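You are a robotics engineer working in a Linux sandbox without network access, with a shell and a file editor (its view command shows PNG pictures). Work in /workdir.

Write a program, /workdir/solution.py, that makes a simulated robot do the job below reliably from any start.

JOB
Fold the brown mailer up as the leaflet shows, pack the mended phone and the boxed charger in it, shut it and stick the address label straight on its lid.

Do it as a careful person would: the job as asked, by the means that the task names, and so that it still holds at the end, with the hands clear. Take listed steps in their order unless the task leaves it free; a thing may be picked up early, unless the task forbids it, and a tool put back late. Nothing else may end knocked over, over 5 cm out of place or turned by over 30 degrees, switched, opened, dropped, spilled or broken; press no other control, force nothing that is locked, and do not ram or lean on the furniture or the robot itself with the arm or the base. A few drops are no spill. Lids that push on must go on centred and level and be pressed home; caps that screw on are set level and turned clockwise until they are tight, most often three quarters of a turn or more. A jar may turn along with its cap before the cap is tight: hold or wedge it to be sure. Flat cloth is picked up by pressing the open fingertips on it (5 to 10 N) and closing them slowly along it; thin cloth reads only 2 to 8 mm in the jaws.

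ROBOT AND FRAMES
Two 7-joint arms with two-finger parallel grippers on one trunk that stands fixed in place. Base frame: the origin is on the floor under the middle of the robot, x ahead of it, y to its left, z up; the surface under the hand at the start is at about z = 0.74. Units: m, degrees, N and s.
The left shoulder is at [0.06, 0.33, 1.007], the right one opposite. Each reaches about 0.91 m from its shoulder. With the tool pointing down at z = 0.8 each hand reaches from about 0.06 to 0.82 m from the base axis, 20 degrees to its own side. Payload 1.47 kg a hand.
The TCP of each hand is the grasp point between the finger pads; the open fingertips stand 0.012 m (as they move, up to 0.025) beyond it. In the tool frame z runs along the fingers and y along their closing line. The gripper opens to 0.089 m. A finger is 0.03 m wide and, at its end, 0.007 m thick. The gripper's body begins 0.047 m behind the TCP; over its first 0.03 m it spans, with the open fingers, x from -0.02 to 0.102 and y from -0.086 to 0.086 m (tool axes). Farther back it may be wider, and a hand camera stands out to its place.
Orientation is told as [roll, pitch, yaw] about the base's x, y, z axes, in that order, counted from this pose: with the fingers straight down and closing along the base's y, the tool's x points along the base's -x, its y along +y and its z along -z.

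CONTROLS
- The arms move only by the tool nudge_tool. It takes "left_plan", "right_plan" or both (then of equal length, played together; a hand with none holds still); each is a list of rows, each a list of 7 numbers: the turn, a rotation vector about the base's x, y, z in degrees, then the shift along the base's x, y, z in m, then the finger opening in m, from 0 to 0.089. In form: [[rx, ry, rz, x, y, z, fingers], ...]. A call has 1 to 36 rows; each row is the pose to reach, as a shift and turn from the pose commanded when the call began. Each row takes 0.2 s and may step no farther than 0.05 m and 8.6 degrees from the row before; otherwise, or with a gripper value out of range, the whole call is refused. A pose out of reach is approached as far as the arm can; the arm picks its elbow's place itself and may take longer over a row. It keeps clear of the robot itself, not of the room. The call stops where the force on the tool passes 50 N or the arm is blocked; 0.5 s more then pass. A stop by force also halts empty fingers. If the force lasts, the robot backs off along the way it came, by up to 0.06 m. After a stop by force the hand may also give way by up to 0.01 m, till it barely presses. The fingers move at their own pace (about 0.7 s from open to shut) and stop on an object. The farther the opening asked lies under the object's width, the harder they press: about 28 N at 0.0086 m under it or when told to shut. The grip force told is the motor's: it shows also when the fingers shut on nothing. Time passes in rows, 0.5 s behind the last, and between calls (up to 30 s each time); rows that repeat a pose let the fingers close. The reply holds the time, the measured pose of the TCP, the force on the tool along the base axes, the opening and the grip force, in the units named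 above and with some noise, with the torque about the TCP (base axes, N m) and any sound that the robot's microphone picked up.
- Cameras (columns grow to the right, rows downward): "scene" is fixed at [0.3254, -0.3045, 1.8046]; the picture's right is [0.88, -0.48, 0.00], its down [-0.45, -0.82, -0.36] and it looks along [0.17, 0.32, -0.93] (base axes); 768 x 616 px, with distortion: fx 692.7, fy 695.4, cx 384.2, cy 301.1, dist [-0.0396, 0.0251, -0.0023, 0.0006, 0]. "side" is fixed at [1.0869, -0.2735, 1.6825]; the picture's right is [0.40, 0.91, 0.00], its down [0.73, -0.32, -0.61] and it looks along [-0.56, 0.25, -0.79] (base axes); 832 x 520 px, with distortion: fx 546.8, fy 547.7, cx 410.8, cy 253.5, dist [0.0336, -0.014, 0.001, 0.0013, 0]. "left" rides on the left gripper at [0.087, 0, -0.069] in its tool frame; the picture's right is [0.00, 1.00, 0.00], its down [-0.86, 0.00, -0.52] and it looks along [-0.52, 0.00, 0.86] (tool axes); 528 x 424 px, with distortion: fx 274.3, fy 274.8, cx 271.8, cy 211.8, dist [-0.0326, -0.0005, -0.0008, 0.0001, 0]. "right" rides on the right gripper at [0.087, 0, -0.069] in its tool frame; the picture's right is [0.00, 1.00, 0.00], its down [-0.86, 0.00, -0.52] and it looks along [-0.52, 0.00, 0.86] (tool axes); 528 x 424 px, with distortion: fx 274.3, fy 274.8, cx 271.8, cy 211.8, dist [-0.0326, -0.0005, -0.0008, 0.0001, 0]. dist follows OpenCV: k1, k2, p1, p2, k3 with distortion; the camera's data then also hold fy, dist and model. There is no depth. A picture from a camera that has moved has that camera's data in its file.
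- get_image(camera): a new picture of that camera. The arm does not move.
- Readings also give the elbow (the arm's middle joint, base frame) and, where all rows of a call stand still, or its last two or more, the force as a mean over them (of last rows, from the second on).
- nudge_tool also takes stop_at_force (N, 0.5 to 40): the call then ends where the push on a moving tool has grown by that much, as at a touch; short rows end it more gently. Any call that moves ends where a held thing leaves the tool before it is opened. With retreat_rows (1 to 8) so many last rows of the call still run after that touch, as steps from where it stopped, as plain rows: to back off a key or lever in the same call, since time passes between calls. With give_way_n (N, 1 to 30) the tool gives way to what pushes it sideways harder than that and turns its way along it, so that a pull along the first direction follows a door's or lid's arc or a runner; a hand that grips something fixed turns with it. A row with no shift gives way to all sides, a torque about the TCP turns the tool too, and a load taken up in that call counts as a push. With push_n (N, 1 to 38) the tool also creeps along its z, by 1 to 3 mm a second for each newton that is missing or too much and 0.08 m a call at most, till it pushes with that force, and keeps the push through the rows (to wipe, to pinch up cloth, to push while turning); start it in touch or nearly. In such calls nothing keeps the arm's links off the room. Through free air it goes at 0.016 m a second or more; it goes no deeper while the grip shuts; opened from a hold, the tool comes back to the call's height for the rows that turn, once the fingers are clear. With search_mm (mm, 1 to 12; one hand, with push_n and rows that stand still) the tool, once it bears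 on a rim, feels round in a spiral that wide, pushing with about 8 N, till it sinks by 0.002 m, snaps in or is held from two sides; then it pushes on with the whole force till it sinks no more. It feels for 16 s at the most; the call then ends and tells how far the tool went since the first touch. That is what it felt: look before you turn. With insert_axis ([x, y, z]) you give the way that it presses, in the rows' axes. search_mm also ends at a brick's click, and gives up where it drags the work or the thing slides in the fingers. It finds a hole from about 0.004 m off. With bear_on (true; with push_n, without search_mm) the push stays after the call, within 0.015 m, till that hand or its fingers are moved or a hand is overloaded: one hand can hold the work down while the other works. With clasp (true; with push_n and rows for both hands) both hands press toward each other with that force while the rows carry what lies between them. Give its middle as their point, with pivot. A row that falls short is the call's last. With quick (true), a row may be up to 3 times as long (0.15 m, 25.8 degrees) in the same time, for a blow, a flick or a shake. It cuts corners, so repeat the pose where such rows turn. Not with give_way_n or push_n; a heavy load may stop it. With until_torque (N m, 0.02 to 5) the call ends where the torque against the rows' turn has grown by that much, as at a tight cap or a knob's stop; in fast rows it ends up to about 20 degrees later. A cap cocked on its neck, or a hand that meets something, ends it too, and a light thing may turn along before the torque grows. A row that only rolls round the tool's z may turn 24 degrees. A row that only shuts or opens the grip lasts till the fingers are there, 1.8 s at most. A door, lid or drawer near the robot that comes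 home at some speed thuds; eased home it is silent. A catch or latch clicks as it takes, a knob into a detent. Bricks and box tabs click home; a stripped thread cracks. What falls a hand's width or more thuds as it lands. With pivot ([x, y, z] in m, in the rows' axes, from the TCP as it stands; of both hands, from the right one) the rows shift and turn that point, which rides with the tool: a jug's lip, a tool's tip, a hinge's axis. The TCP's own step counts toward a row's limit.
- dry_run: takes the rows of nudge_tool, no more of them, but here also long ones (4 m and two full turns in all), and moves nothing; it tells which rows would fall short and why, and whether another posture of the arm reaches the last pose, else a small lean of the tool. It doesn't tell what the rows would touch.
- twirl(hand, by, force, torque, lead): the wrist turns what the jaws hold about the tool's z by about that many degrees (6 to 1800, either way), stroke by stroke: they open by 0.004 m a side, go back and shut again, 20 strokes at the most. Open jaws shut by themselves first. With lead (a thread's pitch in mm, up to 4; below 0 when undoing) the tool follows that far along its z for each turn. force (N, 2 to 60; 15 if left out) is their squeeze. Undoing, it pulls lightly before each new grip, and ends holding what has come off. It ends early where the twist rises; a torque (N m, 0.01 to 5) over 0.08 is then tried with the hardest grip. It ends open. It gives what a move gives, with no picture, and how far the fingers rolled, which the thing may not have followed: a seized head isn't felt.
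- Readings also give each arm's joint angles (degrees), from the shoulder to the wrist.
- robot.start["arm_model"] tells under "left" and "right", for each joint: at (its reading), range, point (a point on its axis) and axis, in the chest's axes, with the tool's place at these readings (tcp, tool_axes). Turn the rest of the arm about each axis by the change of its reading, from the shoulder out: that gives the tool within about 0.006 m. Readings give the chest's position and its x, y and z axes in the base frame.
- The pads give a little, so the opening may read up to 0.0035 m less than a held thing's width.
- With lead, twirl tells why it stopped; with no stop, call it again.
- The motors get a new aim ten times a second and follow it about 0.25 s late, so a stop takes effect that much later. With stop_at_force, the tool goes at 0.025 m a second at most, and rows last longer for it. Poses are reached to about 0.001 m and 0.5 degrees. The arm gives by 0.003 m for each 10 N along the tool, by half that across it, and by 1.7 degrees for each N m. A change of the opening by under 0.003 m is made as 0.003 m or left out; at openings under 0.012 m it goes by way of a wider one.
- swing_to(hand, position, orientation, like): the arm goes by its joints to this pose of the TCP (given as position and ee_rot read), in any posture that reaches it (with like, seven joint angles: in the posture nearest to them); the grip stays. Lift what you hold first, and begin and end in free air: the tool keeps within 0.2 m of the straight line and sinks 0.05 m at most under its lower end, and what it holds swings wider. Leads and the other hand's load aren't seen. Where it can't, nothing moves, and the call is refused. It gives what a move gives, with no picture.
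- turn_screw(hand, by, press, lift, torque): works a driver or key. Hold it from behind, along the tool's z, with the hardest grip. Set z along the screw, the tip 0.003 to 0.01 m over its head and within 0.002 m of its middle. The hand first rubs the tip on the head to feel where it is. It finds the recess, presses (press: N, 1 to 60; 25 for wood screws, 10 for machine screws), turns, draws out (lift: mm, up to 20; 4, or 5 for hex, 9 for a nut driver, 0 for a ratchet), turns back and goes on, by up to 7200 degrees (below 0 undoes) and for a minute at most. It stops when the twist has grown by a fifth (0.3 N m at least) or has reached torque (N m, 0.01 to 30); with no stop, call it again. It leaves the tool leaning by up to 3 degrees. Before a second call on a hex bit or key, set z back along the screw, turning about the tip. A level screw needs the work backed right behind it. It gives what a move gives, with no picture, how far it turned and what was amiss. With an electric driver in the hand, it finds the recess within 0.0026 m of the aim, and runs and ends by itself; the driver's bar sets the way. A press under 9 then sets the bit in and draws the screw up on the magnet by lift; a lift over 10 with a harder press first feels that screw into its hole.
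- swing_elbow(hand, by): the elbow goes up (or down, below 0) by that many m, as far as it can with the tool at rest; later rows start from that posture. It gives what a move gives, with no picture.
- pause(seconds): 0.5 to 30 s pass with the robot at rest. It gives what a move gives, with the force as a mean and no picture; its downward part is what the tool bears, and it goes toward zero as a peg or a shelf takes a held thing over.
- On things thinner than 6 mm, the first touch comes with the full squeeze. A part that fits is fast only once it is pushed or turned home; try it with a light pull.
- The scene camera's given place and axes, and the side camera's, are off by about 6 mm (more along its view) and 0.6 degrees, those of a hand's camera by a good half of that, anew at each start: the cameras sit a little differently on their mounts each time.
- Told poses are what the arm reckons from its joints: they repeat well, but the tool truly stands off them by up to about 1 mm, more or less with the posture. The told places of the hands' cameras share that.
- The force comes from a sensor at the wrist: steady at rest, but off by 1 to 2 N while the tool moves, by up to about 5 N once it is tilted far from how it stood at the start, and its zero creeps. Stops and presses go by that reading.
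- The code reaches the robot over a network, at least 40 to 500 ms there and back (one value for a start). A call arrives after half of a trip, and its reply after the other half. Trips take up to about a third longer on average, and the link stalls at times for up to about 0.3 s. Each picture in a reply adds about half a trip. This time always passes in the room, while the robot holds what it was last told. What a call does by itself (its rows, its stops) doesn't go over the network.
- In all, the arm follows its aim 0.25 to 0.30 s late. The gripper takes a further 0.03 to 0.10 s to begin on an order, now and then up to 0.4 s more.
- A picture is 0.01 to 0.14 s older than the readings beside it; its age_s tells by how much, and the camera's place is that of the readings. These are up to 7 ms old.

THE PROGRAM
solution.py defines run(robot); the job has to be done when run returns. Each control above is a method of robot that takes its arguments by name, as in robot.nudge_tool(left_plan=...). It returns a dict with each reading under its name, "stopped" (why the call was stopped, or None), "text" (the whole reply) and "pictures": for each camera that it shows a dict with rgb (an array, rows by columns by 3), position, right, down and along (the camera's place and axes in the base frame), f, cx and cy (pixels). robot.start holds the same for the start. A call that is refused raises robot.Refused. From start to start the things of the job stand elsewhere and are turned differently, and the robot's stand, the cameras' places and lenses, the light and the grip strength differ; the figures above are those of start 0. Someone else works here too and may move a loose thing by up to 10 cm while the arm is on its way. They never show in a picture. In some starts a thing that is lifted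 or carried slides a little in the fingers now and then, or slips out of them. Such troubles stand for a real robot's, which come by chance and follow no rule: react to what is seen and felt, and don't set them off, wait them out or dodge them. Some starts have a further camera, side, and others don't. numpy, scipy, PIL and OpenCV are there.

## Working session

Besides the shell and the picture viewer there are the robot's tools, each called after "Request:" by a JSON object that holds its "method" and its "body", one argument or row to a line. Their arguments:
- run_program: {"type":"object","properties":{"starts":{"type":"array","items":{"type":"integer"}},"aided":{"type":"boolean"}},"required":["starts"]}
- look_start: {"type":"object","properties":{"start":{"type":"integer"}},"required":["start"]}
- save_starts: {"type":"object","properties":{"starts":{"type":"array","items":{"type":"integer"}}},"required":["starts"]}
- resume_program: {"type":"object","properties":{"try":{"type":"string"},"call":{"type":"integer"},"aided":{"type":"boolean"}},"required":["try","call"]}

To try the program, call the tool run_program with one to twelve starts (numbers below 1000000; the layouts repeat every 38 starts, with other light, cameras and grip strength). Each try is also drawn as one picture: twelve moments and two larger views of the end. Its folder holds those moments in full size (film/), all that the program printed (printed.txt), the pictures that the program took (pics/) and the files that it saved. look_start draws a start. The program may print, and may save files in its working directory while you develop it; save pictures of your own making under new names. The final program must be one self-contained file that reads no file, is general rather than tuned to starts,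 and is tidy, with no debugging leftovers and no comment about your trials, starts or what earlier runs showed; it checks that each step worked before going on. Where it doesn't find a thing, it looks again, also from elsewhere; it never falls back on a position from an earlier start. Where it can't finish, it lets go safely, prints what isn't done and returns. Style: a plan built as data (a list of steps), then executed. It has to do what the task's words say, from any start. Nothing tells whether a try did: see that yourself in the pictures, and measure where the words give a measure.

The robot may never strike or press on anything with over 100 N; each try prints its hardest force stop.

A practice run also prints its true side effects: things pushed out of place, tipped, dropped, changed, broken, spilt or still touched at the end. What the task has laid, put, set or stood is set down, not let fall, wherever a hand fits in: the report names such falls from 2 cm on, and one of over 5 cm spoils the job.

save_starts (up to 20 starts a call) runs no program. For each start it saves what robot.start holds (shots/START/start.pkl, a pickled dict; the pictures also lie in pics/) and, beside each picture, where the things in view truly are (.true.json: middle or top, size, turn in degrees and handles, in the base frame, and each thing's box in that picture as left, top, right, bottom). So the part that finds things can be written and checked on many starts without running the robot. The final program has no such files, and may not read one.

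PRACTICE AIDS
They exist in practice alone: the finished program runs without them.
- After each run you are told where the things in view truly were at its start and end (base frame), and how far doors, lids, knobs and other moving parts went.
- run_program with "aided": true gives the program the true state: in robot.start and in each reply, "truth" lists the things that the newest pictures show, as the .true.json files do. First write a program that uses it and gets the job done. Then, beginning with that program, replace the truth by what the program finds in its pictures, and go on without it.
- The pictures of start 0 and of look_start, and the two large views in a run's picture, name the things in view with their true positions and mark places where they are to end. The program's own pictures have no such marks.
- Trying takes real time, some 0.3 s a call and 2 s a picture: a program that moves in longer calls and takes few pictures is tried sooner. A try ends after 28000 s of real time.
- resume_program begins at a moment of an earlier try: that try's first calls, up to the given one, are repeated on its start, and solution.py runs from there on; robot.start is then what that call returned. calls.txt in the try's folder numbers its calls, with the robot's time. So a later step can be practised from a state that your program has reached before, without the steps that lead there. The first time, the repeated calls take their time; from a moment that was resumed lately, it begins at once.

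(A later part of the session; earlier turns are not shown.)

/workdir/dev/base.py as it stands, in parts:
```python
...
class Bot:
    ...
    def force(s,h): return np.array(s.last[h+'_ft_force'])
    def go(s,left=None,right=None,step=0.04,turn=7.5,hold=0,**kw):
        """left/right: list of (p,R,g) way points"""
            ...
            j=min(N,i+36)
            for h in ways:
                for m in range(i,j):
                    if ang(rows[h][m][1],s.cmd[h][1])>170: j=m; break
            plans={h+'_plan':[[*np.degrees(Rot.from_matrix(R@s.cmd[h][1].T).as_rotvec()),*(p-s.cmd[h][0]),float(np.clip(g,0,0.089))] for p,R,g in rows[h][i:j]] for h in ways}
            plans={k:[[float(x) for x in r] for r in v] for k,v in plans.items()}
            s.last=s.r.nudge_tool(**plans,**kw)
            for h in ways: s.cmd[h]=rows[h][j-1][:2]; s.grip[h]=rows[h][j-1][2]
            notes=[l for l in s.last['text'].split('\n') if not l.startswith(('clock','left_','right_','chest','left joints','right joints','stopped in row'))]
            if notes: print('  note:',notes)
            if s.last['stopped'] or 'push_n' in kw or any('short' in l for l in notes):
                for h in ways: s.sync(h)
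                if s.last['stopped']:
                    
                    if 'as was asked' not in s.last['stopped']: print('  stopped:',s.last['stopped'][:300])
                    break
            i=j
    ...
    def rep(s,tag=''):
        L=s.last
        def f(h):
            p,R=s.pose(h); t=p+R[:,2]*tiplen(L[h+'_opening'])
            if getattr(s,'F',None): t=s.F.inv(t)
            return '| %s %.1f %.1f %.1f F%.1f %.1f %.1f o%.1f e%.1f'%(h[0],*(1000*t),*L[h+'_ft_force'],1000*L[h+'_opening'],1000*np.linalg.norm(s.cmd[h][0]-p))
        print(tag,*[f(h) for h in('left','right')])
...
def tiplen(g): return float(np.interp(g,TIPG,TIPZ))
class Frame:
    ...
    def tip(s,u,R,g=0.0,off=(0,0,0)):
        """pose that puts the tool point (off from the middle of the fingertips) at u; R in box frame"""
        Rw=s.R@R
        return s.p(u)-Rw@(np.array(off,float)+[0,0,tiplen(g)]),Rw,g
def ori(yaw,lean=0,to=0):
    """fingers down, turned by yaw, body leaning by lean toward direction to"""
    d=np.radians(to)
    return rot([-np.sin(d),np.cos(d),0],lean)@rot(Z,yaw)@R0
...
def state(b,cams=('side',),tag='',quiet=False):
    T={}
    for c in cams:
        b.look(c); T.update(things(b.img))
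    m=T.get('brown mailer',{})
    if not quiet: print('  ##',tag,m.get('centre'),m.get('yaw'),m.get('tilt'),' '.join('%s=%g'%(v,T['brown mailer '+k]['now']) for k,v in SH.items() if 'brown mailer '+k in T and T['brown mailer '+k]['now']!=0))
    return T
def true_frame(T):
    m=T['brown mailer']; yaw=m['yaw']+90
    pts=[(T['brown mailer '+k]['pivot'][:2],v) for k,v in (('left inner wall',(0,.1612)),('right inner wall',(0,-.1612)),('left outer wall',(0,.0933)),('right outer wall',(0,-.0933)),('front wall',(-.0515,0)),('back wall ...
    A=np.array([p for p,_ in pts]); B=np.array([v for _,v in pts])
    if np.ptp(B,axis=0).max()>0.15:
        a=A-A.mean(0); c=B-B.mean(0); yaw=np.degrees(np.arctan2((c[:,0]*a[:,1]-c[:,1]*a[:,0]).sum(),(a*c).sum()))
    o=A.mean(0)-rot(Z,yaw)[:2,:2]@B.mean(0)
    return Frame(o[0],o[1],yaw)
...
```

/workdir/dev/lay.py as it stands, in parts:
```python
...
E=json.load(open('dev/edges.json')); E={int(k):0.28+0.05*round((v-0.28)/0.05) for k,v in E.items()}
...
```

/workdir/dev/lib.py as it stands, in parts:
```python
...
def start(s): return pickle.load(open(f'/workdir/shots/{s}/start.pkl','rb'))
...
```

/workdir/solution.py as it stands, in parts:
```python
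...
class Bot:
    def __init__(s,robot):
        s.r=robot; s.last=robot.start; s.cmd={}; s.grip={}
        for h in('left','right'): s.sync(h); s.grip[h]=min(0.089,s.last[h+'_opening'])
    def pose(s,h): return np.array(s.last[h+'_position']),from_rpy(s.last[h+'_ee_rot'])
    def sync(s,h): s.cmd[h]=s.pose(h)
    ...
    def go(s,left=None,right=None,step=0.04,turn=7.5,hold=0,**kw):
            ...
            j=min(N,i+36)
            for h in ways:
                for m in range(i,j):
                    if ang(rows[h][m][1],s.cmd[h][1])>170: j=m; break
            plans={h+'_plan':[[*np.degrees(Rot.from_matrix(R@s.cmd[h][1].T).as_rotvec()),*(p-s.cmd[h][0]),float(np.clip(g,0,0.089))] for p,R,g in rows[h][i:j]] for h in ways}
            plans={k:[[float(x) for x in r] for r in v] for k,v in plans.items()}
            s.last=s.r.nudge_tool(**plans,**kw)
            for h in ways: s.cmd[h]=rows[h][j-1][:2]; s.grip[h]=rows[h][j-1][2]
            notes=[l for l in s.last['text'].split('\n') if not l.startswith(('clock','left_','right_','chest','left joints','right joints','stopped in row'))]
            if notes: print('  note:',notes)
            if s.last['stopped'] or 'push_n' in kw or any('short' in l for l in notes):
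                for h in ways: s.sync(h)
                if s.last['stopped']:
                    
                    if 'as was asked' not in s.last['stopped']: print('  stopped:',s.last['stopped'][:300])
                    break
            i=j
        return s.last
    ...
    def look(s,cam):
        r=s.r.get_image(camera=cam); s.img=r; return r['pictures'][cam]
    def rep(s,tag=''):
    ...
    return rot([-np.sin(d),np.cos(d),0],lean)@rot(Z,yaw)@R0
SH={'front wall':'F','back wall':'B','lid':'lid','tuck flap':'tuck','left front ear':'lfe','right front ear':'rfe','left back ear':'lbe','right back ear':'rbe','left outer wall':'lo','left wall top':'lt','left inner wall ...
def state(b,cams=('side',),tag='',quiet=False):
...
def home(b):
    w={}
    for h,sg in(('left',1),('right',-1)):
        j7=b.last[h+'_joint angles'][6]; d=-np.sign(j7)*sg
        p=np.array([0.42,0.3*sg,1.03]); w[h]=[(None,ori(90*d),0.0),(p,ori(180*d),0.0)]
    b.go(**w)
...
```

View /workdir/dev/m.png

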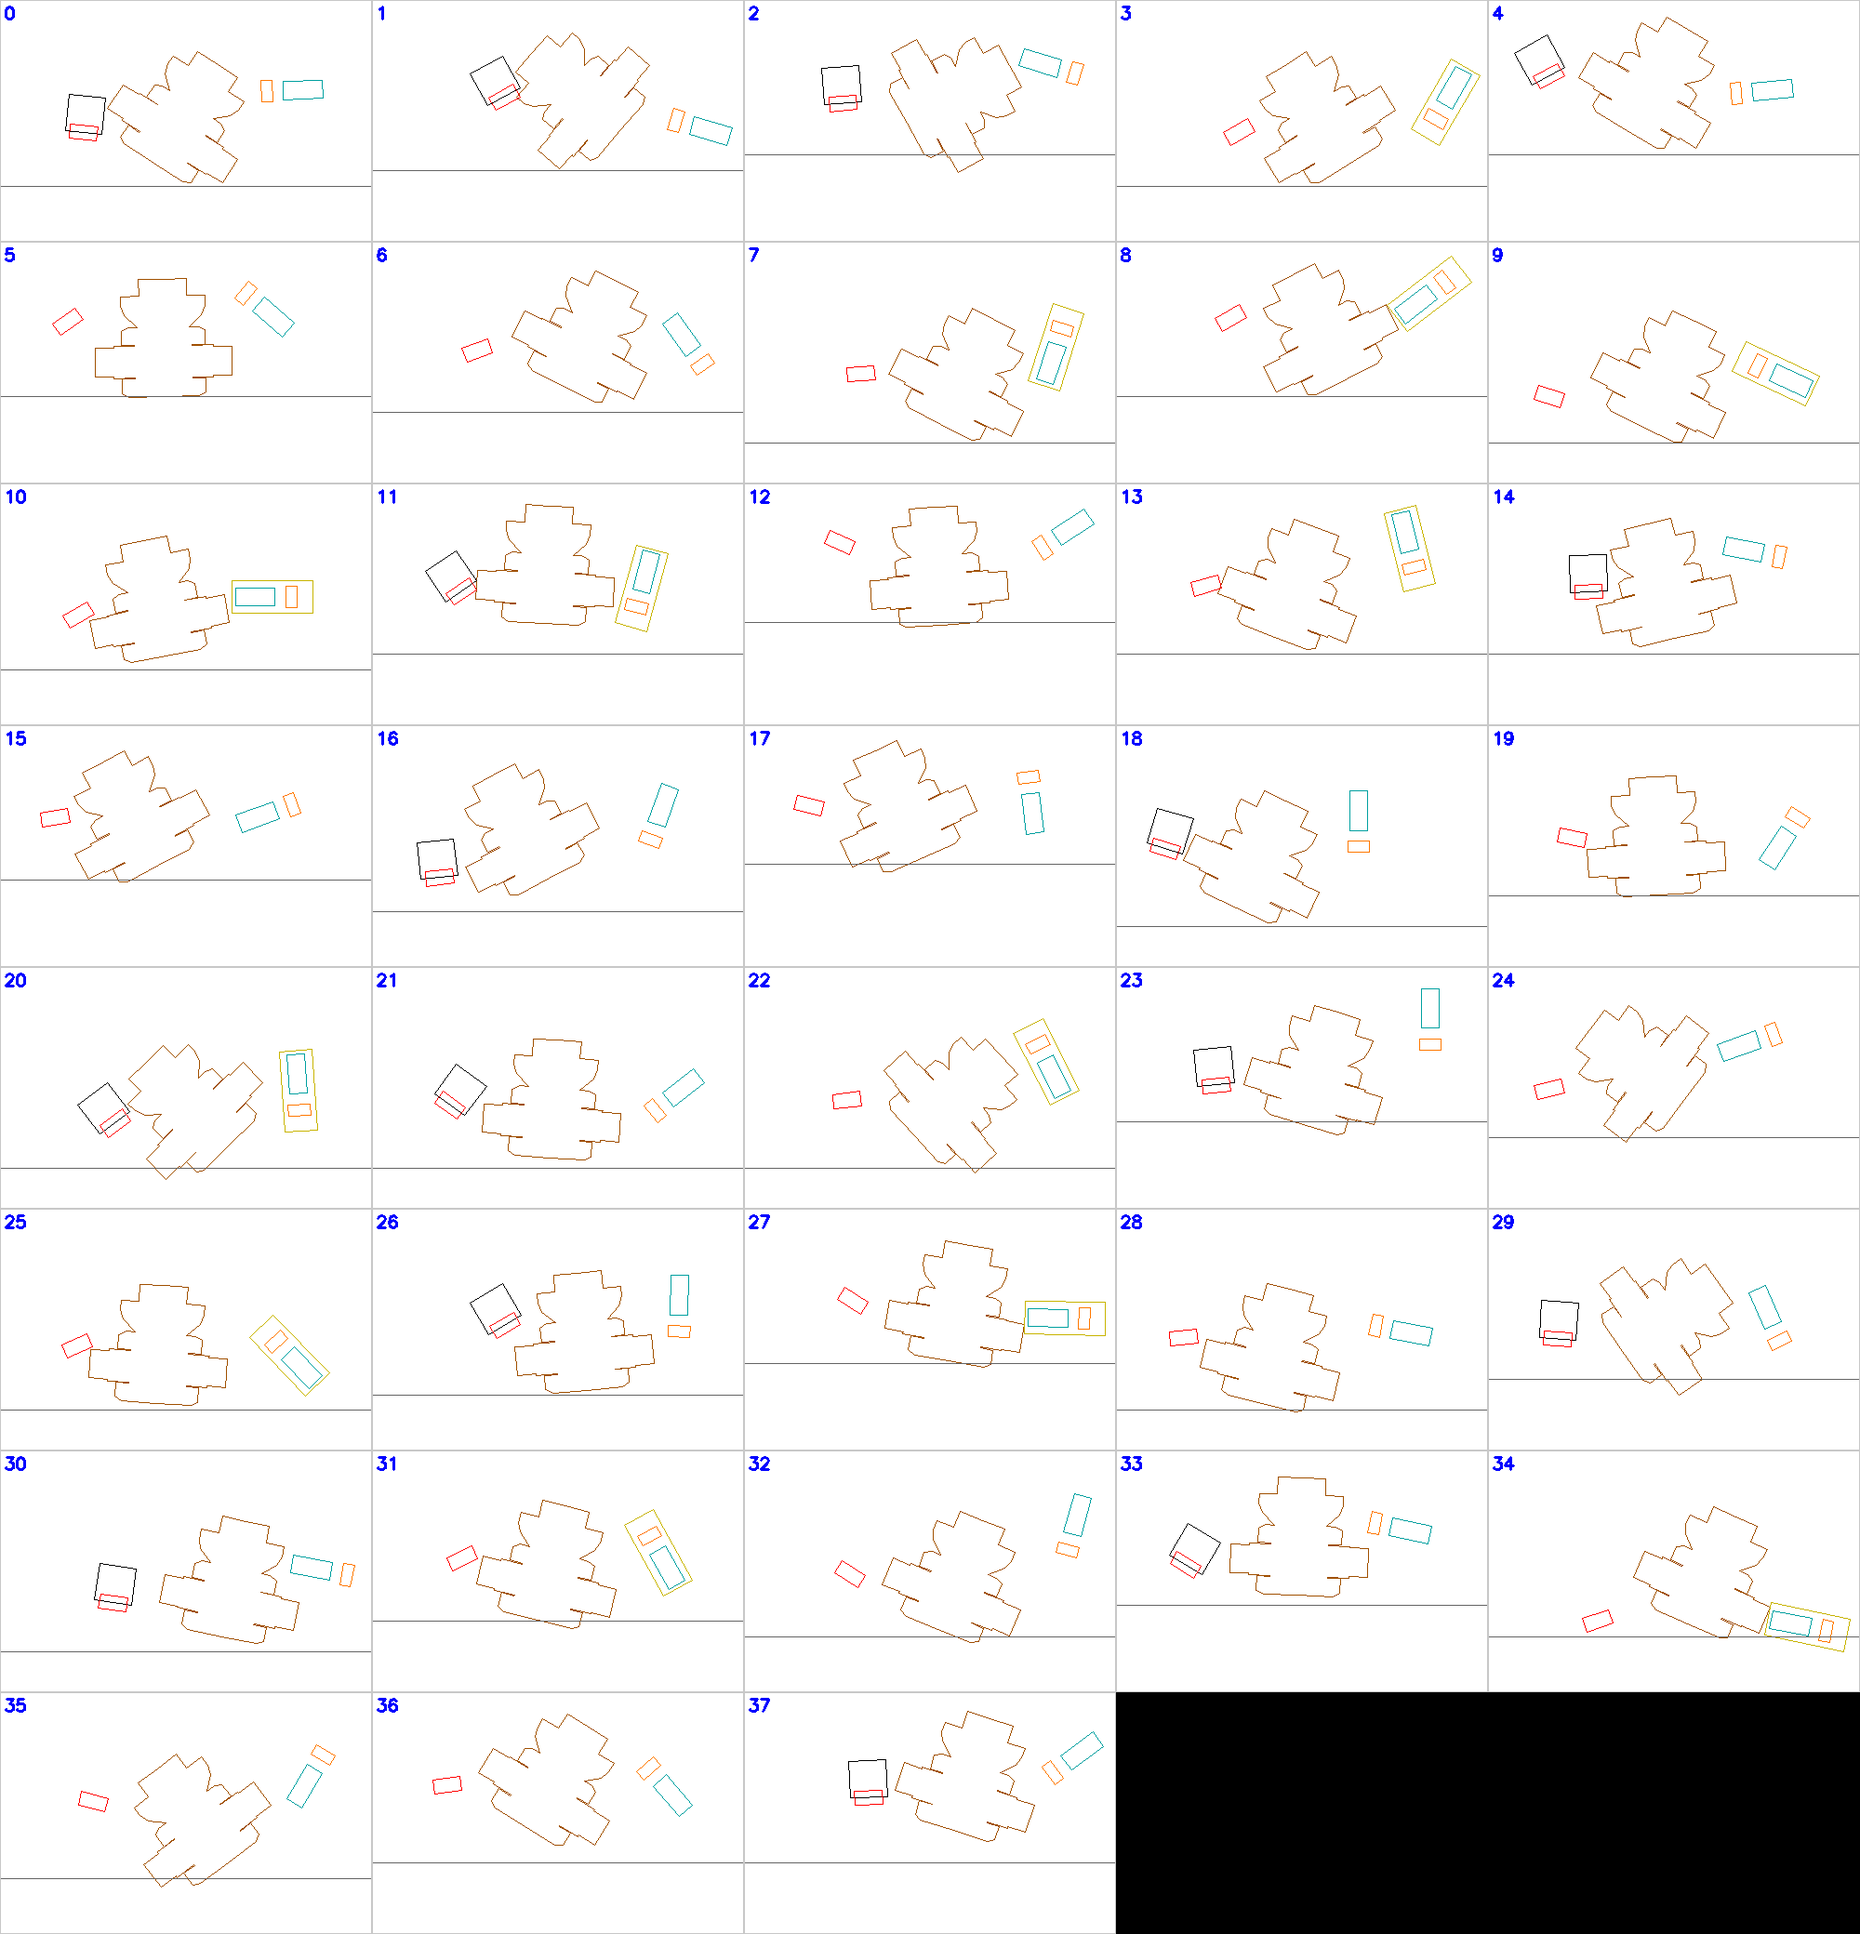

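```bash
cd /workdir; python3 - <<'E'
import re
s=open('dev/base.py').read()
s=s.replace("'stopped in row'))]","'stopped in row','stops so far'))]")
open('dev/base.py','w').write(s)
E
tail -12 runs/017_start5/calls.txt | cut -c1-200
cat > dev/e9.py <<'E'
def run(robot):
    b=Bot(robot); b.grip={'left':0,'right':0}
    T=state(b); F=b.F=true_frame(T)
    R,g=ori(270,45,180),0; off=(0,0.0065,0); v=-0.035
    P=lambda u,z,R=R:F.tip([u,v,z],R,g,off)
    r=0.05
    arc=lambda a0,a1:[P(-0.0515-r*np.cos(x)-0.002*np.sin(x),0.0015+r*np.sin(x)-0.002*np.cos(x)) for x in np.radians(np.linspace(a0,a1,10))]
    def W(): return state(b,quiet=True)['brown mailer front wall']['now']
    b.rep('start')
    for hold in (0,0,0,30,120):
        b.go(right=arc(75,141),hold=4); print('hold',hold,b.force('right'),W(),end=' ')
        for i in range(hold//30): print(robot.pause(seconds=30)['right_ft_force'],end=' ')
        b.go(right=arc(141,75),hold=4); print('released',W(),b.force('right'))
    for a in (85,90,95,100,110,120,130,120,110,100,90):
        b.go(right=arc(a,a)[:1],hold=5); print(a,W(),b.force('right'))
E
cat dev/base.py dev/e9.py > solution.py
```

```text
51 79.0 s nudge_tool
52 79.1 s get_image
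53 82.5 s nudge_tool
54 82.5 s get_image
55 85.6 s nudge_tool
56 85.6 s get_image
57 89.0 s nudge_tool
58 89.1 s get_image
59 92.1 s nudge_tool
60 92.1 s get_image
61 112.7 s pause
62 112.9 s get_image
```

Request:
{"method": "resume_program", "body": {
  "try": "017_start5",
  "call": 59,
  "aided": true
}}

```text
start 5: the program ran to its end; ended at 300 s after 48 calls; force stops 1, the hardest at 50 N; side effects: post box is still touched; post box front is still touched; picture: runs/018_start5/film.png
truly, at the start (base frame, m): brown mailer middle [0.543, 0.072, 0.741], turned -89.0 degrees; mended phone middle [0.687, -0.282, 0.754], turned 139.0 degrees; brown mailer inside top [0.547, 0.072, 0.743], turned -89.0 degrees; boxed charger middle [0.764, -0.194, 0.756], turned 139.0 degrees; address label middle [0.672, 0.381, 0.815], turned -55.0 degrees; brown mailer left front ear middle [0.461, 0.183, 0.741], turned to -0.0 degrees (shut 90.0, open 0.0); brown mailer front wall middle [0.461, 0.071, 0.741], turned to 0.0 degrees (shut 90.0, open 0.0); brown mailer left outer wall middle [0.541, 0.196, 0.741], turned to -0.0 degrees (shut 90.0, open 0.0); brown mailer left wall top middle [0.541, 0.229, 0.741], turned to -0.0 degrees (shut 90.0, open 0.0); brown mailer left inner wall middle [0.54, 0.262, 0.741], turned to -0.0 degrees (shut 90.0, open 0.0); brown mailer left back ear middle [0.622, 0.185, 0.741], turned to 0.0 degrees (shut 90.0, open 0.0); brown mailer right front ear middle [0.463, -0.042, 0.741], turned to -0.0 degrees (shut 90.0, open 0.0); brown mailer back wall middle [0.625, 0.073, 0.741], turned to -0.0 degrees (shut 90.0, open 0.0); brown mailer right outer wall middle [0.544, -0.052, 0.741], turned to -0.0 degrees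 (shut 90.0, open 0.0); brown mailer right wall top middle [0.544, -0.086, 0.741], turned to -0.0 degrees (shut 90.0, open 0.0); brown mailer left lid wing middle [0.704, 0.178, 0.741], turned to 0.0 degrees (shut 90.0, open 0.0)
truly, at the end (base frame, m): brown mailer middle [0.529, 0.067, 0.741], turned -82.0 degrees; mended phone middle [0.687, -0.282, 0.754], turned 139.0 degrees; brown mailer inside top [0.533, 0.068, 0.743], turned -82.0 degrees; boxed charger middle [0.764, -0.194, 0.756], turned 139.0 degrees; address label middle [0.672, 0.381, 0.815], turned -55.0 degrees; brown mailer front wall middle [0.474, 0.06, 0.771], turned to 81.4 degrees (shut 90.0, open 0.0); brown mailer left outer wall middle [0.512, 0.19, 0.742], turned to 0.1 degrees (shut 90.0, open 0.0); brown mailer left front ear middle [0.458, 0.171, 0.77], turned to -0.0 degrees (shut 90.0, open 0.0); brown mailer left wall top middle [0.507, 0.224, 0.742], turned to -0.0 degrees (shut 90.0, open 0.0); brown mailer left back ear middle [0.593, 0.19, 0.742], turned to 0.7 degrees (shut 90.0, open 0.0); brown mailer right front ear middle [0.49, -0.052, 0.77], turned to -0.1 degrees (shut 90.0, open 0.0); brown mailer back wall middle [0.611, 0.079, 0.742], turned to 0.1 degrees (shut 90.0, open 0.0); brown mailer left inner wall middle [0.502, 0.256, 0.742], turned to -0.0 degrees (shut 90.0, open 0.0); brown mailer right outer wall middle [0.547, -0.055, 0.742], turned to 0.2 degrees (shut 90.0, open 0.0); brown mailer left lid wing middle [0.675, 0.194, 0.742], turned to 0.6 degrees (shut 90.0, open 0.0); brown mailer right wall top middle [0.552, -0.089, 0.742], turned to -0.1 degrees (shut 90.0, open 0.0)
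truly, parts that move: brown mailer left front ear turns from 90 (shut) to 0 (open) degrees: -0 at the start, -0 to -0 on the way, -0 at the end; brown mailer front wall turns from 90 (shut) to 0 (open) degrees: 0 at the start, 0 to 131 on the way, 81.4 at the end; brown mailer left outer wall turns from 90 (shut) to 0 (open) degrees: -0 at the start, -0 to 1 on the way, 0.1 at the end; brown mailer left wall top turns from 90 (shut) to 0 (open) degrees: -0 at the start, -0 to -0 on the way, -0 at the end; brown mailer left inner wall turns from 90 (shut) to 0 (open) degrees: -0 at the start, -0 to -0 on the way, -0 at the end; brown mailer left back ear turns from 90 (shut) to 0 (open) degrees: 0 at the start, 0 to 1 on the way, 0.7 at the end; brown mailer right front ear turns from 90 (shut) to 0 (open) degrees: -0 at the start, -0.1 to -0 on the way, -0.1 at the end; brown mailer back wall turns from 90 (shut) to 0 (open) degrees: -0 at the start, -0 to 0.1 on the way, 0.1 at the end
  ##  [0.524, 0.066, 0.741] -86.0 0 F=71.6 B=0.1 lbe=0.9 lo=0.2 ro=0.3 rt=-0.1 lw=0.8
start | l 2.7 61.5 2.5 F1.6 0.9 15.2 o1.8 e0.0 | r -76.3 -29.9 46.0 F0.2 0.2 0.4 o0.0 e0.0
hold 0 [-9.6 -3.9 12.1] 130.9 released 74.7 [0.  0.  0.4]
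hold 0 [-9.3 -3.9 11.3] 130.8 released 76.1 [0.  0.1 0.2]
hold 0 [-8.8 -3.8 11.1] 130.7 released 76.7 [-0.1  0.   0. ]
hold 30 [-7.7 -3.5  9.7] 130.6 [-6.6, -2.7, 9.0] released 77.5 [-0.2 -0.3 -0.1]
hold 120 [-6.7 -3.   7.9] 130.6 [-5.8, -2.4, 7.4] [-4.9, -2.0, 7.1] [-4.4, -1.6, 7.0] [-4.0, -1.6, 6.9] released 77.6 [0.2 0.  0.2]
85 77.6 [ 0.1 -0.4  0.4]
90 80.4 [-0.9  0.6  2.8]
95 85.5 [-0.8 -0.4 -0.3]
100 90.1 [-0.6 -0.5  0.3]
110 99.5 [-1.8  0.4  0.4]
120 109.9 [-1.7  0.4  1.4]
130 120.6 [-2.6  0.4  1.1]
120 110.8 [-0.8 -0.3  1.4]
110 100.2 [-1.3 -0.8 -0.1]
100 90.4 [-0.3  0.1  0.7]
90 81.4 [-0.3  0.1  1.7]
```

```bash
cd /workdir
cat > dev/kin.py <<'E'
import sys; sys.path.insert(0,'/workdir/dev')
from lib import *
from scipy.spatial.transform import Rotation as Rot
AM=start(5)['arm_model']
def fk(h,q):
    m=AM[h]; R=np.eye(3); t=np.zeros(3); ax=[];pt=[]
    for i in range(7):
        a=np.array(m['axis'][i]); a/=np.linalg.norm(a); p=np.array(m['point'][i])
        ax.append(R@a); pt.append(R@p+t)
        Ri=Rot.from_rotvec(a*np.radians(q[i]-m['at'][i])).as_matrix(); t=R@(p-Ri@p)+t; R=R@Ri
    o=np.array([0,0,1.007])
    return R@np.array(m['tcp'])+t+o,R@np.array(m['tool_axes']).T,np.array(ax),np.array(pt)+o
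RANGE=np.array(AM['left']['range'])
def ik(h,p,R,q,it=60):
    q=np.array(q,float)
    for _ in range(it):
        pp,RR,ax,pt=fk(h,q); e=np.r_[p-pp,0.2*Rot.from_matrix(R@RR.T).as_rotvec()]
        if np.abs(e).max()<2e-4: break
        J=np.vstack([np.cross(ax,pp-pt).T,0.2*ax.T])
        w=np.clip((RANGE[:,1]-q)*(q-RANGE[:,0])/1500,0.02,1); Jw=J*w
        d=w*(Jw.T@np.linalg.solve(Jw@Jw.T+1e-4*np.eye(6),e)); d*=min(1,0.3/np.abs(d).max())
        q=np.clip(q+np.degrees(d),RANGE[:,0],RANGE[:,1])
    return q,np.linalg.norm(e)
def best(h,p,R,n=6):
    sg=1 if h=='left' else -1; out=[]
    az=np.degrees(np.arctan2(p[1]-0.33*sg,p[0]-0.06))*(-sg)
    for j7 in(0,-120,120):
        q,e=ik(h,p,R,[az,20,0,70,0,50,j7]); out.append((round(e,3),np.abs(q[[2,4,6]]).max(),q))
    out.sort(key=lambda x:x[:2]); return out[0][2],out[0][0]
E
cat > dev/t1.py <<'E'
from kin import *
exec(open('/workdir/dev/base.py').read())
np.set_printoptions(precision=0,suppress=True)
def t(tag,h,tip,R,g=0):
    p=np.array(tip)-R[:,2]*tiplen(g); q,e=best(h,p,R); _,_,_,pt=fk(h,q)
    print(tag,h,tip,'err',e,q,'wrist',np.round(pt[4]*1000),'elbow',np.round(pt[3]*1000))
for x in(0.27,0.47):
  for y in(0.07,0.13,0.19):
    for lean in(30,45): t('side scoop %d'%lean,'left',[x,y,0.72],ori(180,lean,180))
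for x in(0.62,0.66):
  for lean,to in((20,0),(30,0),(30,-45),(40,-45),(50,-60)): t('back hold %d %d'%(lean,to),'right',[x,-0.07,0.743],ori(180,lean,to))
for x in(0.31,0.51):
  for lean,to in((45,90),(55,90),(55,120)): t('ear %d %d'%(lean,to),'left',[x+0.07,0.12,0.77],ori(180,lean,to))
E
cd dev; python3 t1.py
```

```text
side scoop 30 left [0.27, 0.07, 0.72] err 0.0 [ 47.   6.  12. 158. -91.  27. 146.] wrist [189. 113. 986.] elbow [ 108.  263. 1293.]
side scoop 45 left [0.27, 0.07, 0.72] err 0.0 [ 48.  12.  25. 158. -96.  48. 164.] wrist [130.  91. 963.] elbow [ 115.  235. 1284.]
side scoop 30 left [0.27, 0.13, 0.72] err 0.0 [  21.   -1.   30.  166. -103.   23.  151.] wrist [192. 167. 988.] elbow [  90.  290. 1300.]
side scoop 45 left [0.27, 0.13, 0.72] err 0.0 [-17. -54. 108. 176. -30. -12. 127.] wrist [111. 191. 944.] elbow [-161.  209. 1166.]
side scoop 30 left [0.27, 0.19, 0.72] err 0.0 [-38. -57.  94. 181. -55. -37. 119.] wrist [167. 256. 973.] elbow [-103.  136. 1163.]
side scoop 45 left [0.27, 0.19, 0.72] err 0.0 [-14. -75. 107. 181. -54. -33. 153.] wrist [126. 224. 960.] elbow [-207.  214. 1069.]
side scoop 30 left [0.47, 0.07, 0.72] err 0.0 [ 49.  23. -18. 133. -95.  10. 127.] wrist [375. 130. 978.] elbow [ 178.  217. 1256.]
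side scoop 45 left [0.47, 0.07, 0.72] err 0.0 [  45.   23.   -5.  137. -120.   30.  157.] wrist [328. 100. 961.] elbow [ 178.  217. 1256.]
side scoop 30 left [0.47, 0.13, 0.72] err 0.0 [  35.   20.  -11.  137. -113.   10.  137.] wrist [383. 182. 983.] elbow [ 187.  252. 1265.]
side scoop 45 left [0.47, 0.13, 0.72] err 0.0 [  29.   19.    4.  144. -132.   33.  160.] wrist [329. 155. 962.] elbow [ 186.  257. 1267.]
side scoop 30 left [0.47, 0.19, 0.72] err 0.0 [  15.   17.    1.  140. -128.   10.  142.] wrist [387. 236. 985.] elbow [ 192.  294. 1271.]
side scoop 45 left [0.47, 0.19, 0.72] err 0.0 [  5.  44.  32. 154.  38. -68. -12.] wrist [226. 174. 859.] elbow [ 294.  284. 1186.]
back hold 20 0 right [0.62, -0.07, 0.743] err 0.0 [22. 64. -1. 50.  8. 85. 20.] wrist [ 645.  -95. 1022.] elbow [ 325. -223. 1090.]
back hold 30 0 right [0.62, -0.07, 0.743] err 0.021 [ 18.  78.  11.  25.   0. 103.  23.] wrist [ 670. -109. 1014.] elbow [ 340. -230. 1016.]
back hold 30 -45 right [0.62, -0.07, 0.743] err 0.0 [ 5. 58. 17. 66. 12. 72. 10.] wrist [ 645. -183.  999.] elbow [ 333. -291. 1119.]
back hold 40 -45 right [0.62, -0.07, 0.743] err 0.0 [ 3. 67. 18. 53. 17. 84.  8.] wrist [ 675. -212.  980.] elbow [ 348. -298. 1074.]
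back hold 50 -60 right [0.62, -0.07, 0.743] err 0.0 [-4. 63. 19. 66. 30. 75. -5.] wrist [ 656. -256.  951.] elbow [ 344. -330. 1095.]
back hold 20 0 right [0.66, -0.07, 0.743] err 0.016 [ 20.  84.   4.  13.   3. 100.  21.] wrist [ 666. -105. 1021.] elbow [ 338. -225.  987.]
back hold 30 0 right [0.66, -0.07, 0.743] err 0.051 [ 17.  76.   7.  29.   3. 100.  21.] wrist [ 673. -120. 1015.] elbow [ 342. -236. 1028.]
back hold 30 -45 right [0.66, -0.07, 0.743] err 0.0 [ 7. 72. 18. 40.  9. 84. 13.] wrist [ 685. -186.  998.] elbow [ 350. -278. 1048.]
back hold 40 -45 right [0.66, -0.07, 0.743] err 0.014 [  8.  90.  31.   9.   2. 101.  15.] wrist [ 694. -223.  976.] elbow [ 346. -262.  960.]
back hold 50 -60 right [0.66, -0.07, 0.743] err 0.0 [-1. 77. 22. 41. 25. 85.  1.] wrist [ 694. -262.  945.] elbow [ 357. -317. 1026.]
ear 45 90 left [0.38, 0.12, 0.77] err 0.0 [ 25.   6. -13. 151.  80.  46. -58.] wrist [ 339.  266. 1007.] elbow [ 139.  305. 1293.]
ear 55 90 left [0.38, 0.12, 0.77] err 0.0 [ 20.  12. -14. 150.  84.  58. -68.] wrist [351. 302. 983.] elbow [ 169.  305. 1283.]
ear 55 120 left [0.38, 0.12, 0.77] err 0.0 [ 113.  -60. -120.  173.  -11.  -38.  -19.] wrist [200. 282. 914.] elbow [ 206.  558. 1131.]
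ear 45 90 left [0.5800000000000001, 0.12, 0.77] err 0.0 [ -8.  33.  17. 112.  55.  45. -37.] wrist [520. 279. 994.] elbow [ 263.  344. 1225.]
ear 55 90 left [0.5800000000000001, 0.12, 0.77] err 0.0 [-11.  37.  15. 110.  63.  54. -47.] wrist [528. 310. 971.] elbow [ 276.  356. 1211.]
ear 55 120 left [0.5800000000000001, 0.12, 0.77] err 0.0 [-10.  28.  21. 126. 106.  33. -91.] wrist [457. 261. 980.] elbow [ 240.  342. 1244.]
```

```bash
cd /workdir; cat > dev/mo.py <<'E'
import numpy as np, cv2, time
from collections import namedtuple
from scipy.spatial.transform import Rotation as Rot
TABLE=740.0
X,Y,Z=np.eye(3)
DOWN=np.diag([-1.,1.,-1.])
HAND={1:'left',-1:'right'}
def rot(axis,deg): return Rot.from_rotvec(np.asarray(axis,float)*np.radians(deg)).as_matrix()
def cosd(a): return np.cos(np.radians(a))
def sind(a): return np.sin(np.radians(a))
def tip_reach(g): return np.interp(g,[0,4,15,30,50,70,89],[24.1,24.5,25.2,24.8,22.9,18.7,12.3])
# pose vector: tip x,y,z (mm), yaw, lean toward x, lean toward y (deg), opening (mm)
def attitude(q): return rot([-q[5],q[4],0],1)@rot(Z,q[3])@DOWN
def tcp(q):
    R=attitude(q); return q[:3]-R[:,2]*tip_reach(q[6]),R
def angle(A,B): return np.degrees(Rot.from_matrix(A@B.T).magnitude())
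class Frame:
    def __init__(s,x,y,yaw): s.o=np.array([x,y,TABLE]); s.yaw=yaw; s.R=rot(Z,yaw)
    def p(s,u): return s.o+np.asarray(u,float)@s.R.T
    def inv(s,p): return (np.asarray(p)-s.o)@s.R
    def pose(s,side,at,yaw=0,lean=(0,0),grip=0,off=(0,0,0)):
        """given for the left hand; mirrored for side -1.  off: tool point that is put at 'at'"""
        l=s.R[:2,:2]@[lean[0],side*lean[1]]
        q=np.array([0,0,0,180+side*(yaw-180)+s.yaw,*l,grip],float)
        q[:3]=s.p([at[0],side*at[1],at[2]])-attitude(q)@[off[0],side*off[1],off[2]]
        return q
class Arms:
    def __init__(s,robot):
        s.r=robot; s.now=robot.start; s.q={}; s.aim={}; s.F=None
        for h in HAND:
            s.q[h]=np.zeros(7); p,R=s.measured(h); j=s.now[HAND[h]+'_joint angles']
            s.q[h][6]=min(89,1000*s.now[HAND[h]+'_opening'])
            s.q[h][3]=s.guess_yaw(h); s.sync(h)
    def guess_yaw(s,h):
        j=s.now[HAND[h]+'_joint angles']; p,R=s.measured(h)
        az=np.degrees(np.arctan2(p[1]-330*h,p[0]-60))
        return 180+az+h*(j[6]+j[4]*cosd(j[5]))
    def measured(s,h): return 1000*np.array(s.now[HAND[h]+'_position']),Rot.from_euler('xyz',s.now[HAND[h]+'_ee_rot'],degrees=True).as_matrix()@DOWN
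    def opening(s,h): return 1000*s.now[HAND[h]+'_opening']
    def force(s,h): return np.array(s.now[HAND[h]+'_ft_force'])
    def tip(s,h):
        p,R=s.measured(h); return p+R[:,2]*tip_reach(s.opening(h))
    def sync(s,h):
        p,R=s.aim[h]=s.measured(h); q=s.q[h].copy(); up=-R[:,2]
        q[:3]=p-up*tip_reach(q[6]); q[4:6]=up[:2]/max(np.hypot(*up[:2]),1e-9)*np.degrees(np.arccos(np.clip(up[2],-1,1)))
        M=rot([-q[5],q[4],0],-1)@R@DOWN; q[3]+=(np.degrees(np.arctan2(M[1,0],M[0,0]))-q[3]+180)%360-180
        s.q[h]=q
    def move(s,ways,step=40,turn=7.5,hold=0,**kw):
        n=max(map(len,ways.values())); cur={h:s.q[h] for h in ways}; rows=[]
        for i in range(n):
            to={h:np.array(w[min(i,len(w)-1)],float) for h,w in ways.items()}
            need=max(max(np.linalg.norm(tcp(to[h])[0]-tcp(cur[h])[0])/step,np.linalg.norm(to[h][3:6]-cur[h][3:6])/turn) for h in ways)
            k=max(1,int(np.ceil(need-1e-6)))
            rows+=[{h:cur[h]+(to[h]-cur[h])*j/k for h in ways} for j in range(1,k+1)]; cur=to
        rows+=[rows[-1]]*hold
        while rows:
            n=next((i for i,r in enumerate(rows[:36]) if any(angle(attitude(r[h]),s.aim[h][1])>170 for h in ways)),36)
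            part,rows=rows[:n],rows[n:]; plans={}
            for h in ways:
                p0,R0=s.aim[h]
                plans[HAND[h]+'_plan']=[[*np.degrees(Rot.from_matrix(tcp(r[h])[1]@R0.T).as_rotvec()).tolist(),*((tcp(r[h])[0]-p0)/1000).tolist(),float(np.clip(r[h][6],0,89))/1000] for r in part]
            s.now=s.r.nudge_tool(**plans,**kw)
            for h in ways: s.q[h]=part[-1][h]; s.aim[h]=tcp(s.q[h])
            notes=[l for l in s.now['text'].split('\n') if not l.startswith(('clock','left_','right_','chest','left joints','right joints','stopped in row','stops so far'))]
            if notes: print('  note:',str(notes)[:400])
            short=any('short' in l for l in notes)
            if s.now['stopped'] or short or 'push_n' in kw:
                for h in ways: s.sync(h)
                if s.now['stopped'] or short:
                    if s.now['stopped'] and 'as was asked' not in s.now['stopped']: print('  stopped:',s.now['stopped'][:200])
                    return False
        return True
    def shifted(s,h,d=(0,0,0),grip=None):
        q=s.q[h].copy(); q[:3]+=d
        if grip is not None: q[6]=grip
        return q
    def reach(s,h,way,**kw):
        s.move({h:way},hold=1,**kw); s.sync(h)
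    def press(s,h,q,force=20):
        hover=q.copy(); hover[2]+=4
        s.reach(h,[hover]); s.move({h:[s.shifted(h)]},hold=6,push_n=force,bear_on=True,insert_axis=[0,0,-1])
    def lift(s,h,by=30):
        s.move({h:[s.shifted(h,(0,0,by))]},step=15,hold=1); s.sync(h)
    def look(s,cam):
        s.img=s.r.get_image(camera=cam); return s.img['pictures'][cam]
    def rep(s,tag=''):
        print(tag,*['| %s %.0f %.0f %.0f F%.1f %.1f %.1f o%.1f'%(HAND[h][0],*s.F.inv(s.tip(h)),*s.force(h),s.opening(h)) for h in HAND])
    def joints(s): print('   J',*[np.round(s.now[HAND[h]+'_joint angles']).astype(int) for h in HAND])
def lowest(q):
    c=np.array([[x,sy*(q[6]/2+y),0] for x in(-15,15) for sy in(-1,1) for y in(0,6.5)])
    return (c@attitude(q).T)[:,2].min()
def on(q,z):
    q=q.copy(); q[2]=TABLE+z-lowest(q); return q
def up(q,d):
    q=q.copy(); q[2]+=d; return q
def at_z(q,z):
    q=q.copy(); q[2]=TABLE+z; return q
def things(r): return {t['name']:t for t in r.get('truth',[])}
SH={'front wall':'F','back wall':'B','lid':'lid','tuck flap':'tuck','left front ear':'lfe','right front ear':'rfe','left back ear':'lbe','right back ear':'rbe','left outer wall':'lo','left wall top':'lt','left inner wall':'li','right outer wall':'ro','right wall top':'rt','right inner wall':'ri','left lid wing':'lw','right lid wing':'rw'}
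def true_frame(T):
    m=T['brown mailer']; yaw=m['yaw']+90
    pts=[(T['brown mailer '+k]['pivot'][:2],v) for k,v in (('left outer wall',(0,.0933)),('right outer wall',(0,-.0933)),('front wall',(-.0515,0)),('back wall',(.0515,0))) if 'brown mailer '+k in T]+[(m['centre'][:2],(0,0))]
    A=np.array([p for p,_ in pts]); B=np.array([v for _,v in pts])
    if np.ptp(B,axis=0).max()>0.15:
        a=A-A.mean(0); c=B-B.mean(0); yaw=np.degrees(np.arctan2((c[:,0]*a[:,1]-c[:,1]*a[:,0]).sum(),(a*c).sum()))
    o=1000*(A.mean(0)-rot(Z,yaw)[:2,:2]@B.mean(0))
    return Frame(o[0],o[1],yaw)
def state(a,tag='',cams=('side',),frame=True):
    T={}
    for c in cams:
        a.look(c); T.update(things(a.img))
    m=T.get('brown mailer',{})
    if frame and m: a.F=true_frame(T)
    a.A={v:T['brown mailer '+k]['now'] for k,v in SH.items() if 'brown mailer '+k in T}; a.T=T
    if tag: print('##',tag,m.get('centre'),m.get('yaw'),m.get('tilt'),' '.join('%s=%.0f'%kv for kv in a.A.items() if abs(kv[1])>1.5))
    return a.F
W=Frame(0,0,0)
E
cat > dev/s1.py <<'E'
def park(a,yaws):
    a.move({h:[at_z(a.q[h],260),W.pose(h,(420,230,260),yaws[h])] for h in yaws},hold=1)
    for h in yaws: a.sync(h)
def drag(a,goal):
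    for i in range(3):
        F=state(a,'drag')
        if np.hypot(*(F.o-goal.o)[:2])<5 and abs(F.yaw-goal.yaw)<1.5: break
        def P(F,h):
            q=F.pose(h,(20,125,3),180,grip=0); q[3]-=F.yaw*0; return q
        a.move({h:[up(P(F,h),60),up(P(F,h),4)] for h in HAND},hold=1)
        a.move({h:[a.shifted(h)] for h in HAND},hold=4,push_n=6)
        n=int(max(np.hypot(*(F.o-goal.o)[:2]),abs(F.yaw-goal.yaw)*2.2)/6)+1
        def Q(t,h):
            q=P(Frame(*(F.o+(goal.o-F.o)*t)[:2],F.yaw+(goal.yaw-F.yaw)*t),h); q[2]=a.q[h][2]; return q
        a.move({h:[Q(t,h) for t in np.linspace(0,1.0,n+1)[1:]] for h in HAND},hold=1,push_n=6); a.rep('dragged')
        a.move({h:[a.shifted(h,(0,0,60))] for h in HAND},hold=1)
        for h in HAND: a.sync(h)
def arc(c,r,angles,sign=1,n=0):
    """points at r from the crease c=(u,z); angle 0 along sign*u; n outward of the panel"""
    return [(c[0]+sign*(r*cosd(t)+n*sind(t)),c[1]+r*sind(t)-n*cosd(t)) for t in angles]
def raise_base(a):
    F=a.F
    hold=on(F.pose(-1,(100,65,3),90,(18,12)),3)
    S=lambda u,z:a.F.pose(1,(u,40,z),90,(-45,0),off=(0,-6.5,0))
    a.move({-1:[up(hold,150),up(hold,20)],1:[at_z(S(-150,0),150),S(-160,40)]})
    a.press(-1,hold,22); a.rep('hold'); state(a,'held'); a.joints()
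    a.reach(1,[S(-130,-35)]); a.move({1:[S(-90,-35)]},hold=1)
    for t0,t1 in((0,40),(40,80),(80,112)):
        a.move({1:[S(*p) for p in arc((51.5,1.5),142,np.arange(t0,t1+1,4),-1,1.5)]},step=15,hold=1); a.rep(t1); state(a,'raise',frame=False)
    a.move({1:[S(*p) for p in arc((51.5,1.5),142,np.arange(112,29,-6),-1,1.5)]+[S(-150,90)]},step=20); state(a,'let go',frame=False)
def lay_base(a):
    a.lift(-1,30); state(a,'lifted',frame=False)
    P=lambda u,z:a.F.pose(-1,(u,50,z),90)
    a.move({-1:[P(110,150)]+[P(*p) for p in arc((51.5,1.5),85,np.arange(75,9,-5),-1,-8)]},step=20); a.press(-1,P(-33,3),5); state(a,'laid')
def run(robot):
    a=Arms(robot); print(a.q)
    park(a,{1:180,-1:180}); drag(a,Frame(430+67,0,0))
    raise_base(a); lay_base(a)
E
cat dev/mo.py dev/s1.py > solution.py
```

```text
(no output)
```

Request:
{"method": "run_program", "body": {
  "starts": [5],
  "aided": true
}}

```text
start 5: the program ran to its end; ended at 55 s after 33 calls; force stops 0; side effects: post box is still touched; picture: runs/019_start5/film.png
truly, at the start (base frame, m): brown mailer middle [0.543, 0.072, 0.741], turned -89.0 degrees; mended phone middle [0.687, -0.282, 0.754], turned 139.0 degrees; brown mailer inside top [0.547, 0.072, 0.743], turned -89.0 degrees; boxed charger middle [0.764, -0.194, 0.756], turned 139.0 degrees; address label middle [0.672, 0.381, 0.815], turned -55.0 degrees; brown mailer left front ear middle [0.461, 0.183, 0.741], turned to -0.0 degrees (shut 90.0, open 0.0); brown mailer front wall middle [0.461, 0.071, 0.741], turned to 0.0 degrees (shut 90.0, open 0.0); brown mailer left outer wall middle [0.541, 0.196, 0.741], turned to -0.0 degrees (shut 90.0, open 0.0); brown mailer left wall top middle [0.541, 0.229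, 0.741], turned to -0.0 degrees (shut 90.0, open 0.0); brown mailer left inner wall middle [0.54, 0.262, 0.741], turned to -0.0 degrees (shut 90.0, open 0.0); brown mailer left back ear middle [0.622, 0.185, 0.741], turned to 0.0 degrees (shut 90.0, open 0.0); brown mailer right front ear middle [0.463, -0.042, 0.741], turned to -0.0 degrees (shut 90.0, open 0.0); brown mailer back wall middle [0.625, 0.073, 0.741], turned to -0.0 degrees (shut 90.0, open 0.0); brown mailer right outer wall middle [0.544, -0.052, 0.741], turned to -0.0 degrees (shut 90.0, open 0.0); brown mailer right wall top middle [0.544, -0.086, 0.741], turned to -0.0 degrees (shut 90.0, open 0.0); brown mailer left lid wing middle [0.704, 0.178, 0.741], turned to 0.0 degrees (shut 90.0, open 0.0)
truly, at the end (base frame, m): brown mailer middle [0.513, 0.018, 0.741], turned -98.0 degrees; mended phone middle [0.687, -0.282, 0.754], turned 139.0 degrees; brown mailer inside top [0.517, 0.018, 0.743], turned -98.0 degrees; boxed charger middle [0.764, -0.194, 0.756], turned 139.0 degrees; address label middle [0.672, 0.381, 0.815], turned -55.0 degrees; brown mailer right front ear middle [0.418, -0.082, 0.742], turned to 0.0 degrees (shut 90.0, open 0.0); brown mailer right outer wall middle [0.496, -0.105, 0.742], turned to 0.2 degrees (shut 90.0, open 0.0); brown mailer front wall middle [0.432, 0.029, 0.742], turned to 1.2 degrees (shut 90.0, open 0.0); brown mailer right wall top middle [0.492, -0.138, 0.742], turned to 0.4 degrees (shut 90.0, open 0.0); brown mailer right back ear middle [0.569, -0.103, 0.762], turned to 1.2 degrees (shut 90.0, open 0.0); brown mailer back wall middle [0.586, 0.008, 0.763], turned to 43.9 degrees (shut 90.0, open 0.0); brown mailer right inner wall middle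 [0.487, -0.171, 0.742], turned to -0.0 degrees (shut 90.0, open 0.0); brown mailer right lid wing middle [0.628, -0.103, 0.819], turned to 1.4 degrees (shut 90.0, open 0.0); brown mailer left front ear middle [0.448, 0.14, 0.742], turned to 0.1 degrees (shut 90.0, open 0.0); brown mailer lid middle [0.643, 0.001, 0.819], turned to 0.5 degrees (shut 90.0, open 0.0); brown mailer left outer wall middle [0.529, 0.141, 0.742], turned to -0.0 degrees (shut 90.0, open 0.0)
truly, parts that move: brown mailer left front ear turns from 90 (shut) to 0 (open) degrees: -0 at the start, -0 to 0.1 on the way, 0.1 at the end; brown mailer front wall turns from 90 (shut) to 0 (open) degrees: 0 at the start, 0 to 9.2 on the way, 1.2 at the end; brown mailer left outer wall turns from 90 (shut) to 0 (open) degrees: -0 at the start, -0.1 to -0 on the way, -0 at the end; brown mailer left wall top turns from 90 (shut) to 0 (open) degrees: -0 at the start, -0 to 0.3 on the way, 0.3 at the end; brown mailer left inner wall turns from 90 (shut) to 0 (open) degrees: -0 at the start, -0 to -0 on the way, -0 at the end; brown mailer left back ear turns from 90 (shut) to 0 (open) degrees: 0 at the start, 0 to 0.1 on the way, 0.1 at the end; brown mailer right front ear turns from 90 (shut) to 0 (open) degrees: -0 at the start, -0 to -0 on the way, 0 at the end; brown mailer back wall turns from 90 (shut) to 0 (open) degrees: -0 at the start, -0 to 102.3 on the way, 43.9 at the end
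{1: array([ 435.1       ,  157.6       , 1033.66631579,    0.        ,
         -0.        ,   -0.        ,   88.9       ]), -1: array([ 448.8       , -669.8       , 1031.76631579,    0.        ,
         -0.        ,   -0.        ,   88.9       ])}
## drag [0.543, 0.072, 0.741] -89.0 0 
dragged | l -26 54 3 F0.5 2.6 6.6 o0.0 | r -27 -194 3 F1.2 2.0 5.7 o0.0
## drag [0.508, 0.013, 0.742] -89.0 0 
dragged | l 12 112 3 F0.6 2.6 6.4 o0.0 | r 10 -136 3 F1.0 1.5 5.8 o0.0
## drag [0.5, 0.003, 0.742] -90.0 0 
hold | l -166 40 35 F0.3 -0.1 -0.1 o0.0 | r 103 -65 6 F-5.5 -3.0 21.1 o0.0
## held [0.502, 0.004, 0.742] -90.0 0 
   J [ 26   4  36 153 -93  41  56] [ 10  52  14  74   6  68 -72]
40 | l -62 40 88 F-0.7 0.6 -1.3 o0.0 | r 102 -65 7 F-5.6 -3.0 22.8 o0.0
## raise [0.516, 0.006, 0.783] -91.0 38 F=5 B=30 lid=8
80 | l 21 40 137 F-1.2 0.6 -0.8 o0.0 | r 103 -65 6 F-2.5 -1.3 20.4 o0.0
## raise [0.548, 0.01, 0.797] -95.0 74 F=5 B=70 lid=4 rw=2
112 | l 98 39 131 F-3.6 0.3 2.4 o0.0 | r 103 -64 6 F-0.4 0.4 20.5 o0.0
## raise [0.578, 0.01, 0.792] -97.0 103 F=9 B=102 rw=2
## let go [0.533, 0.016, 0.781] -97.0 49 B=48 rw=2
## lifted [0.53, 0.015, 0.78] -98.0 47 B=47
## laid [0.513, 0.018, 0.741] -98.0 0 B=44
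```

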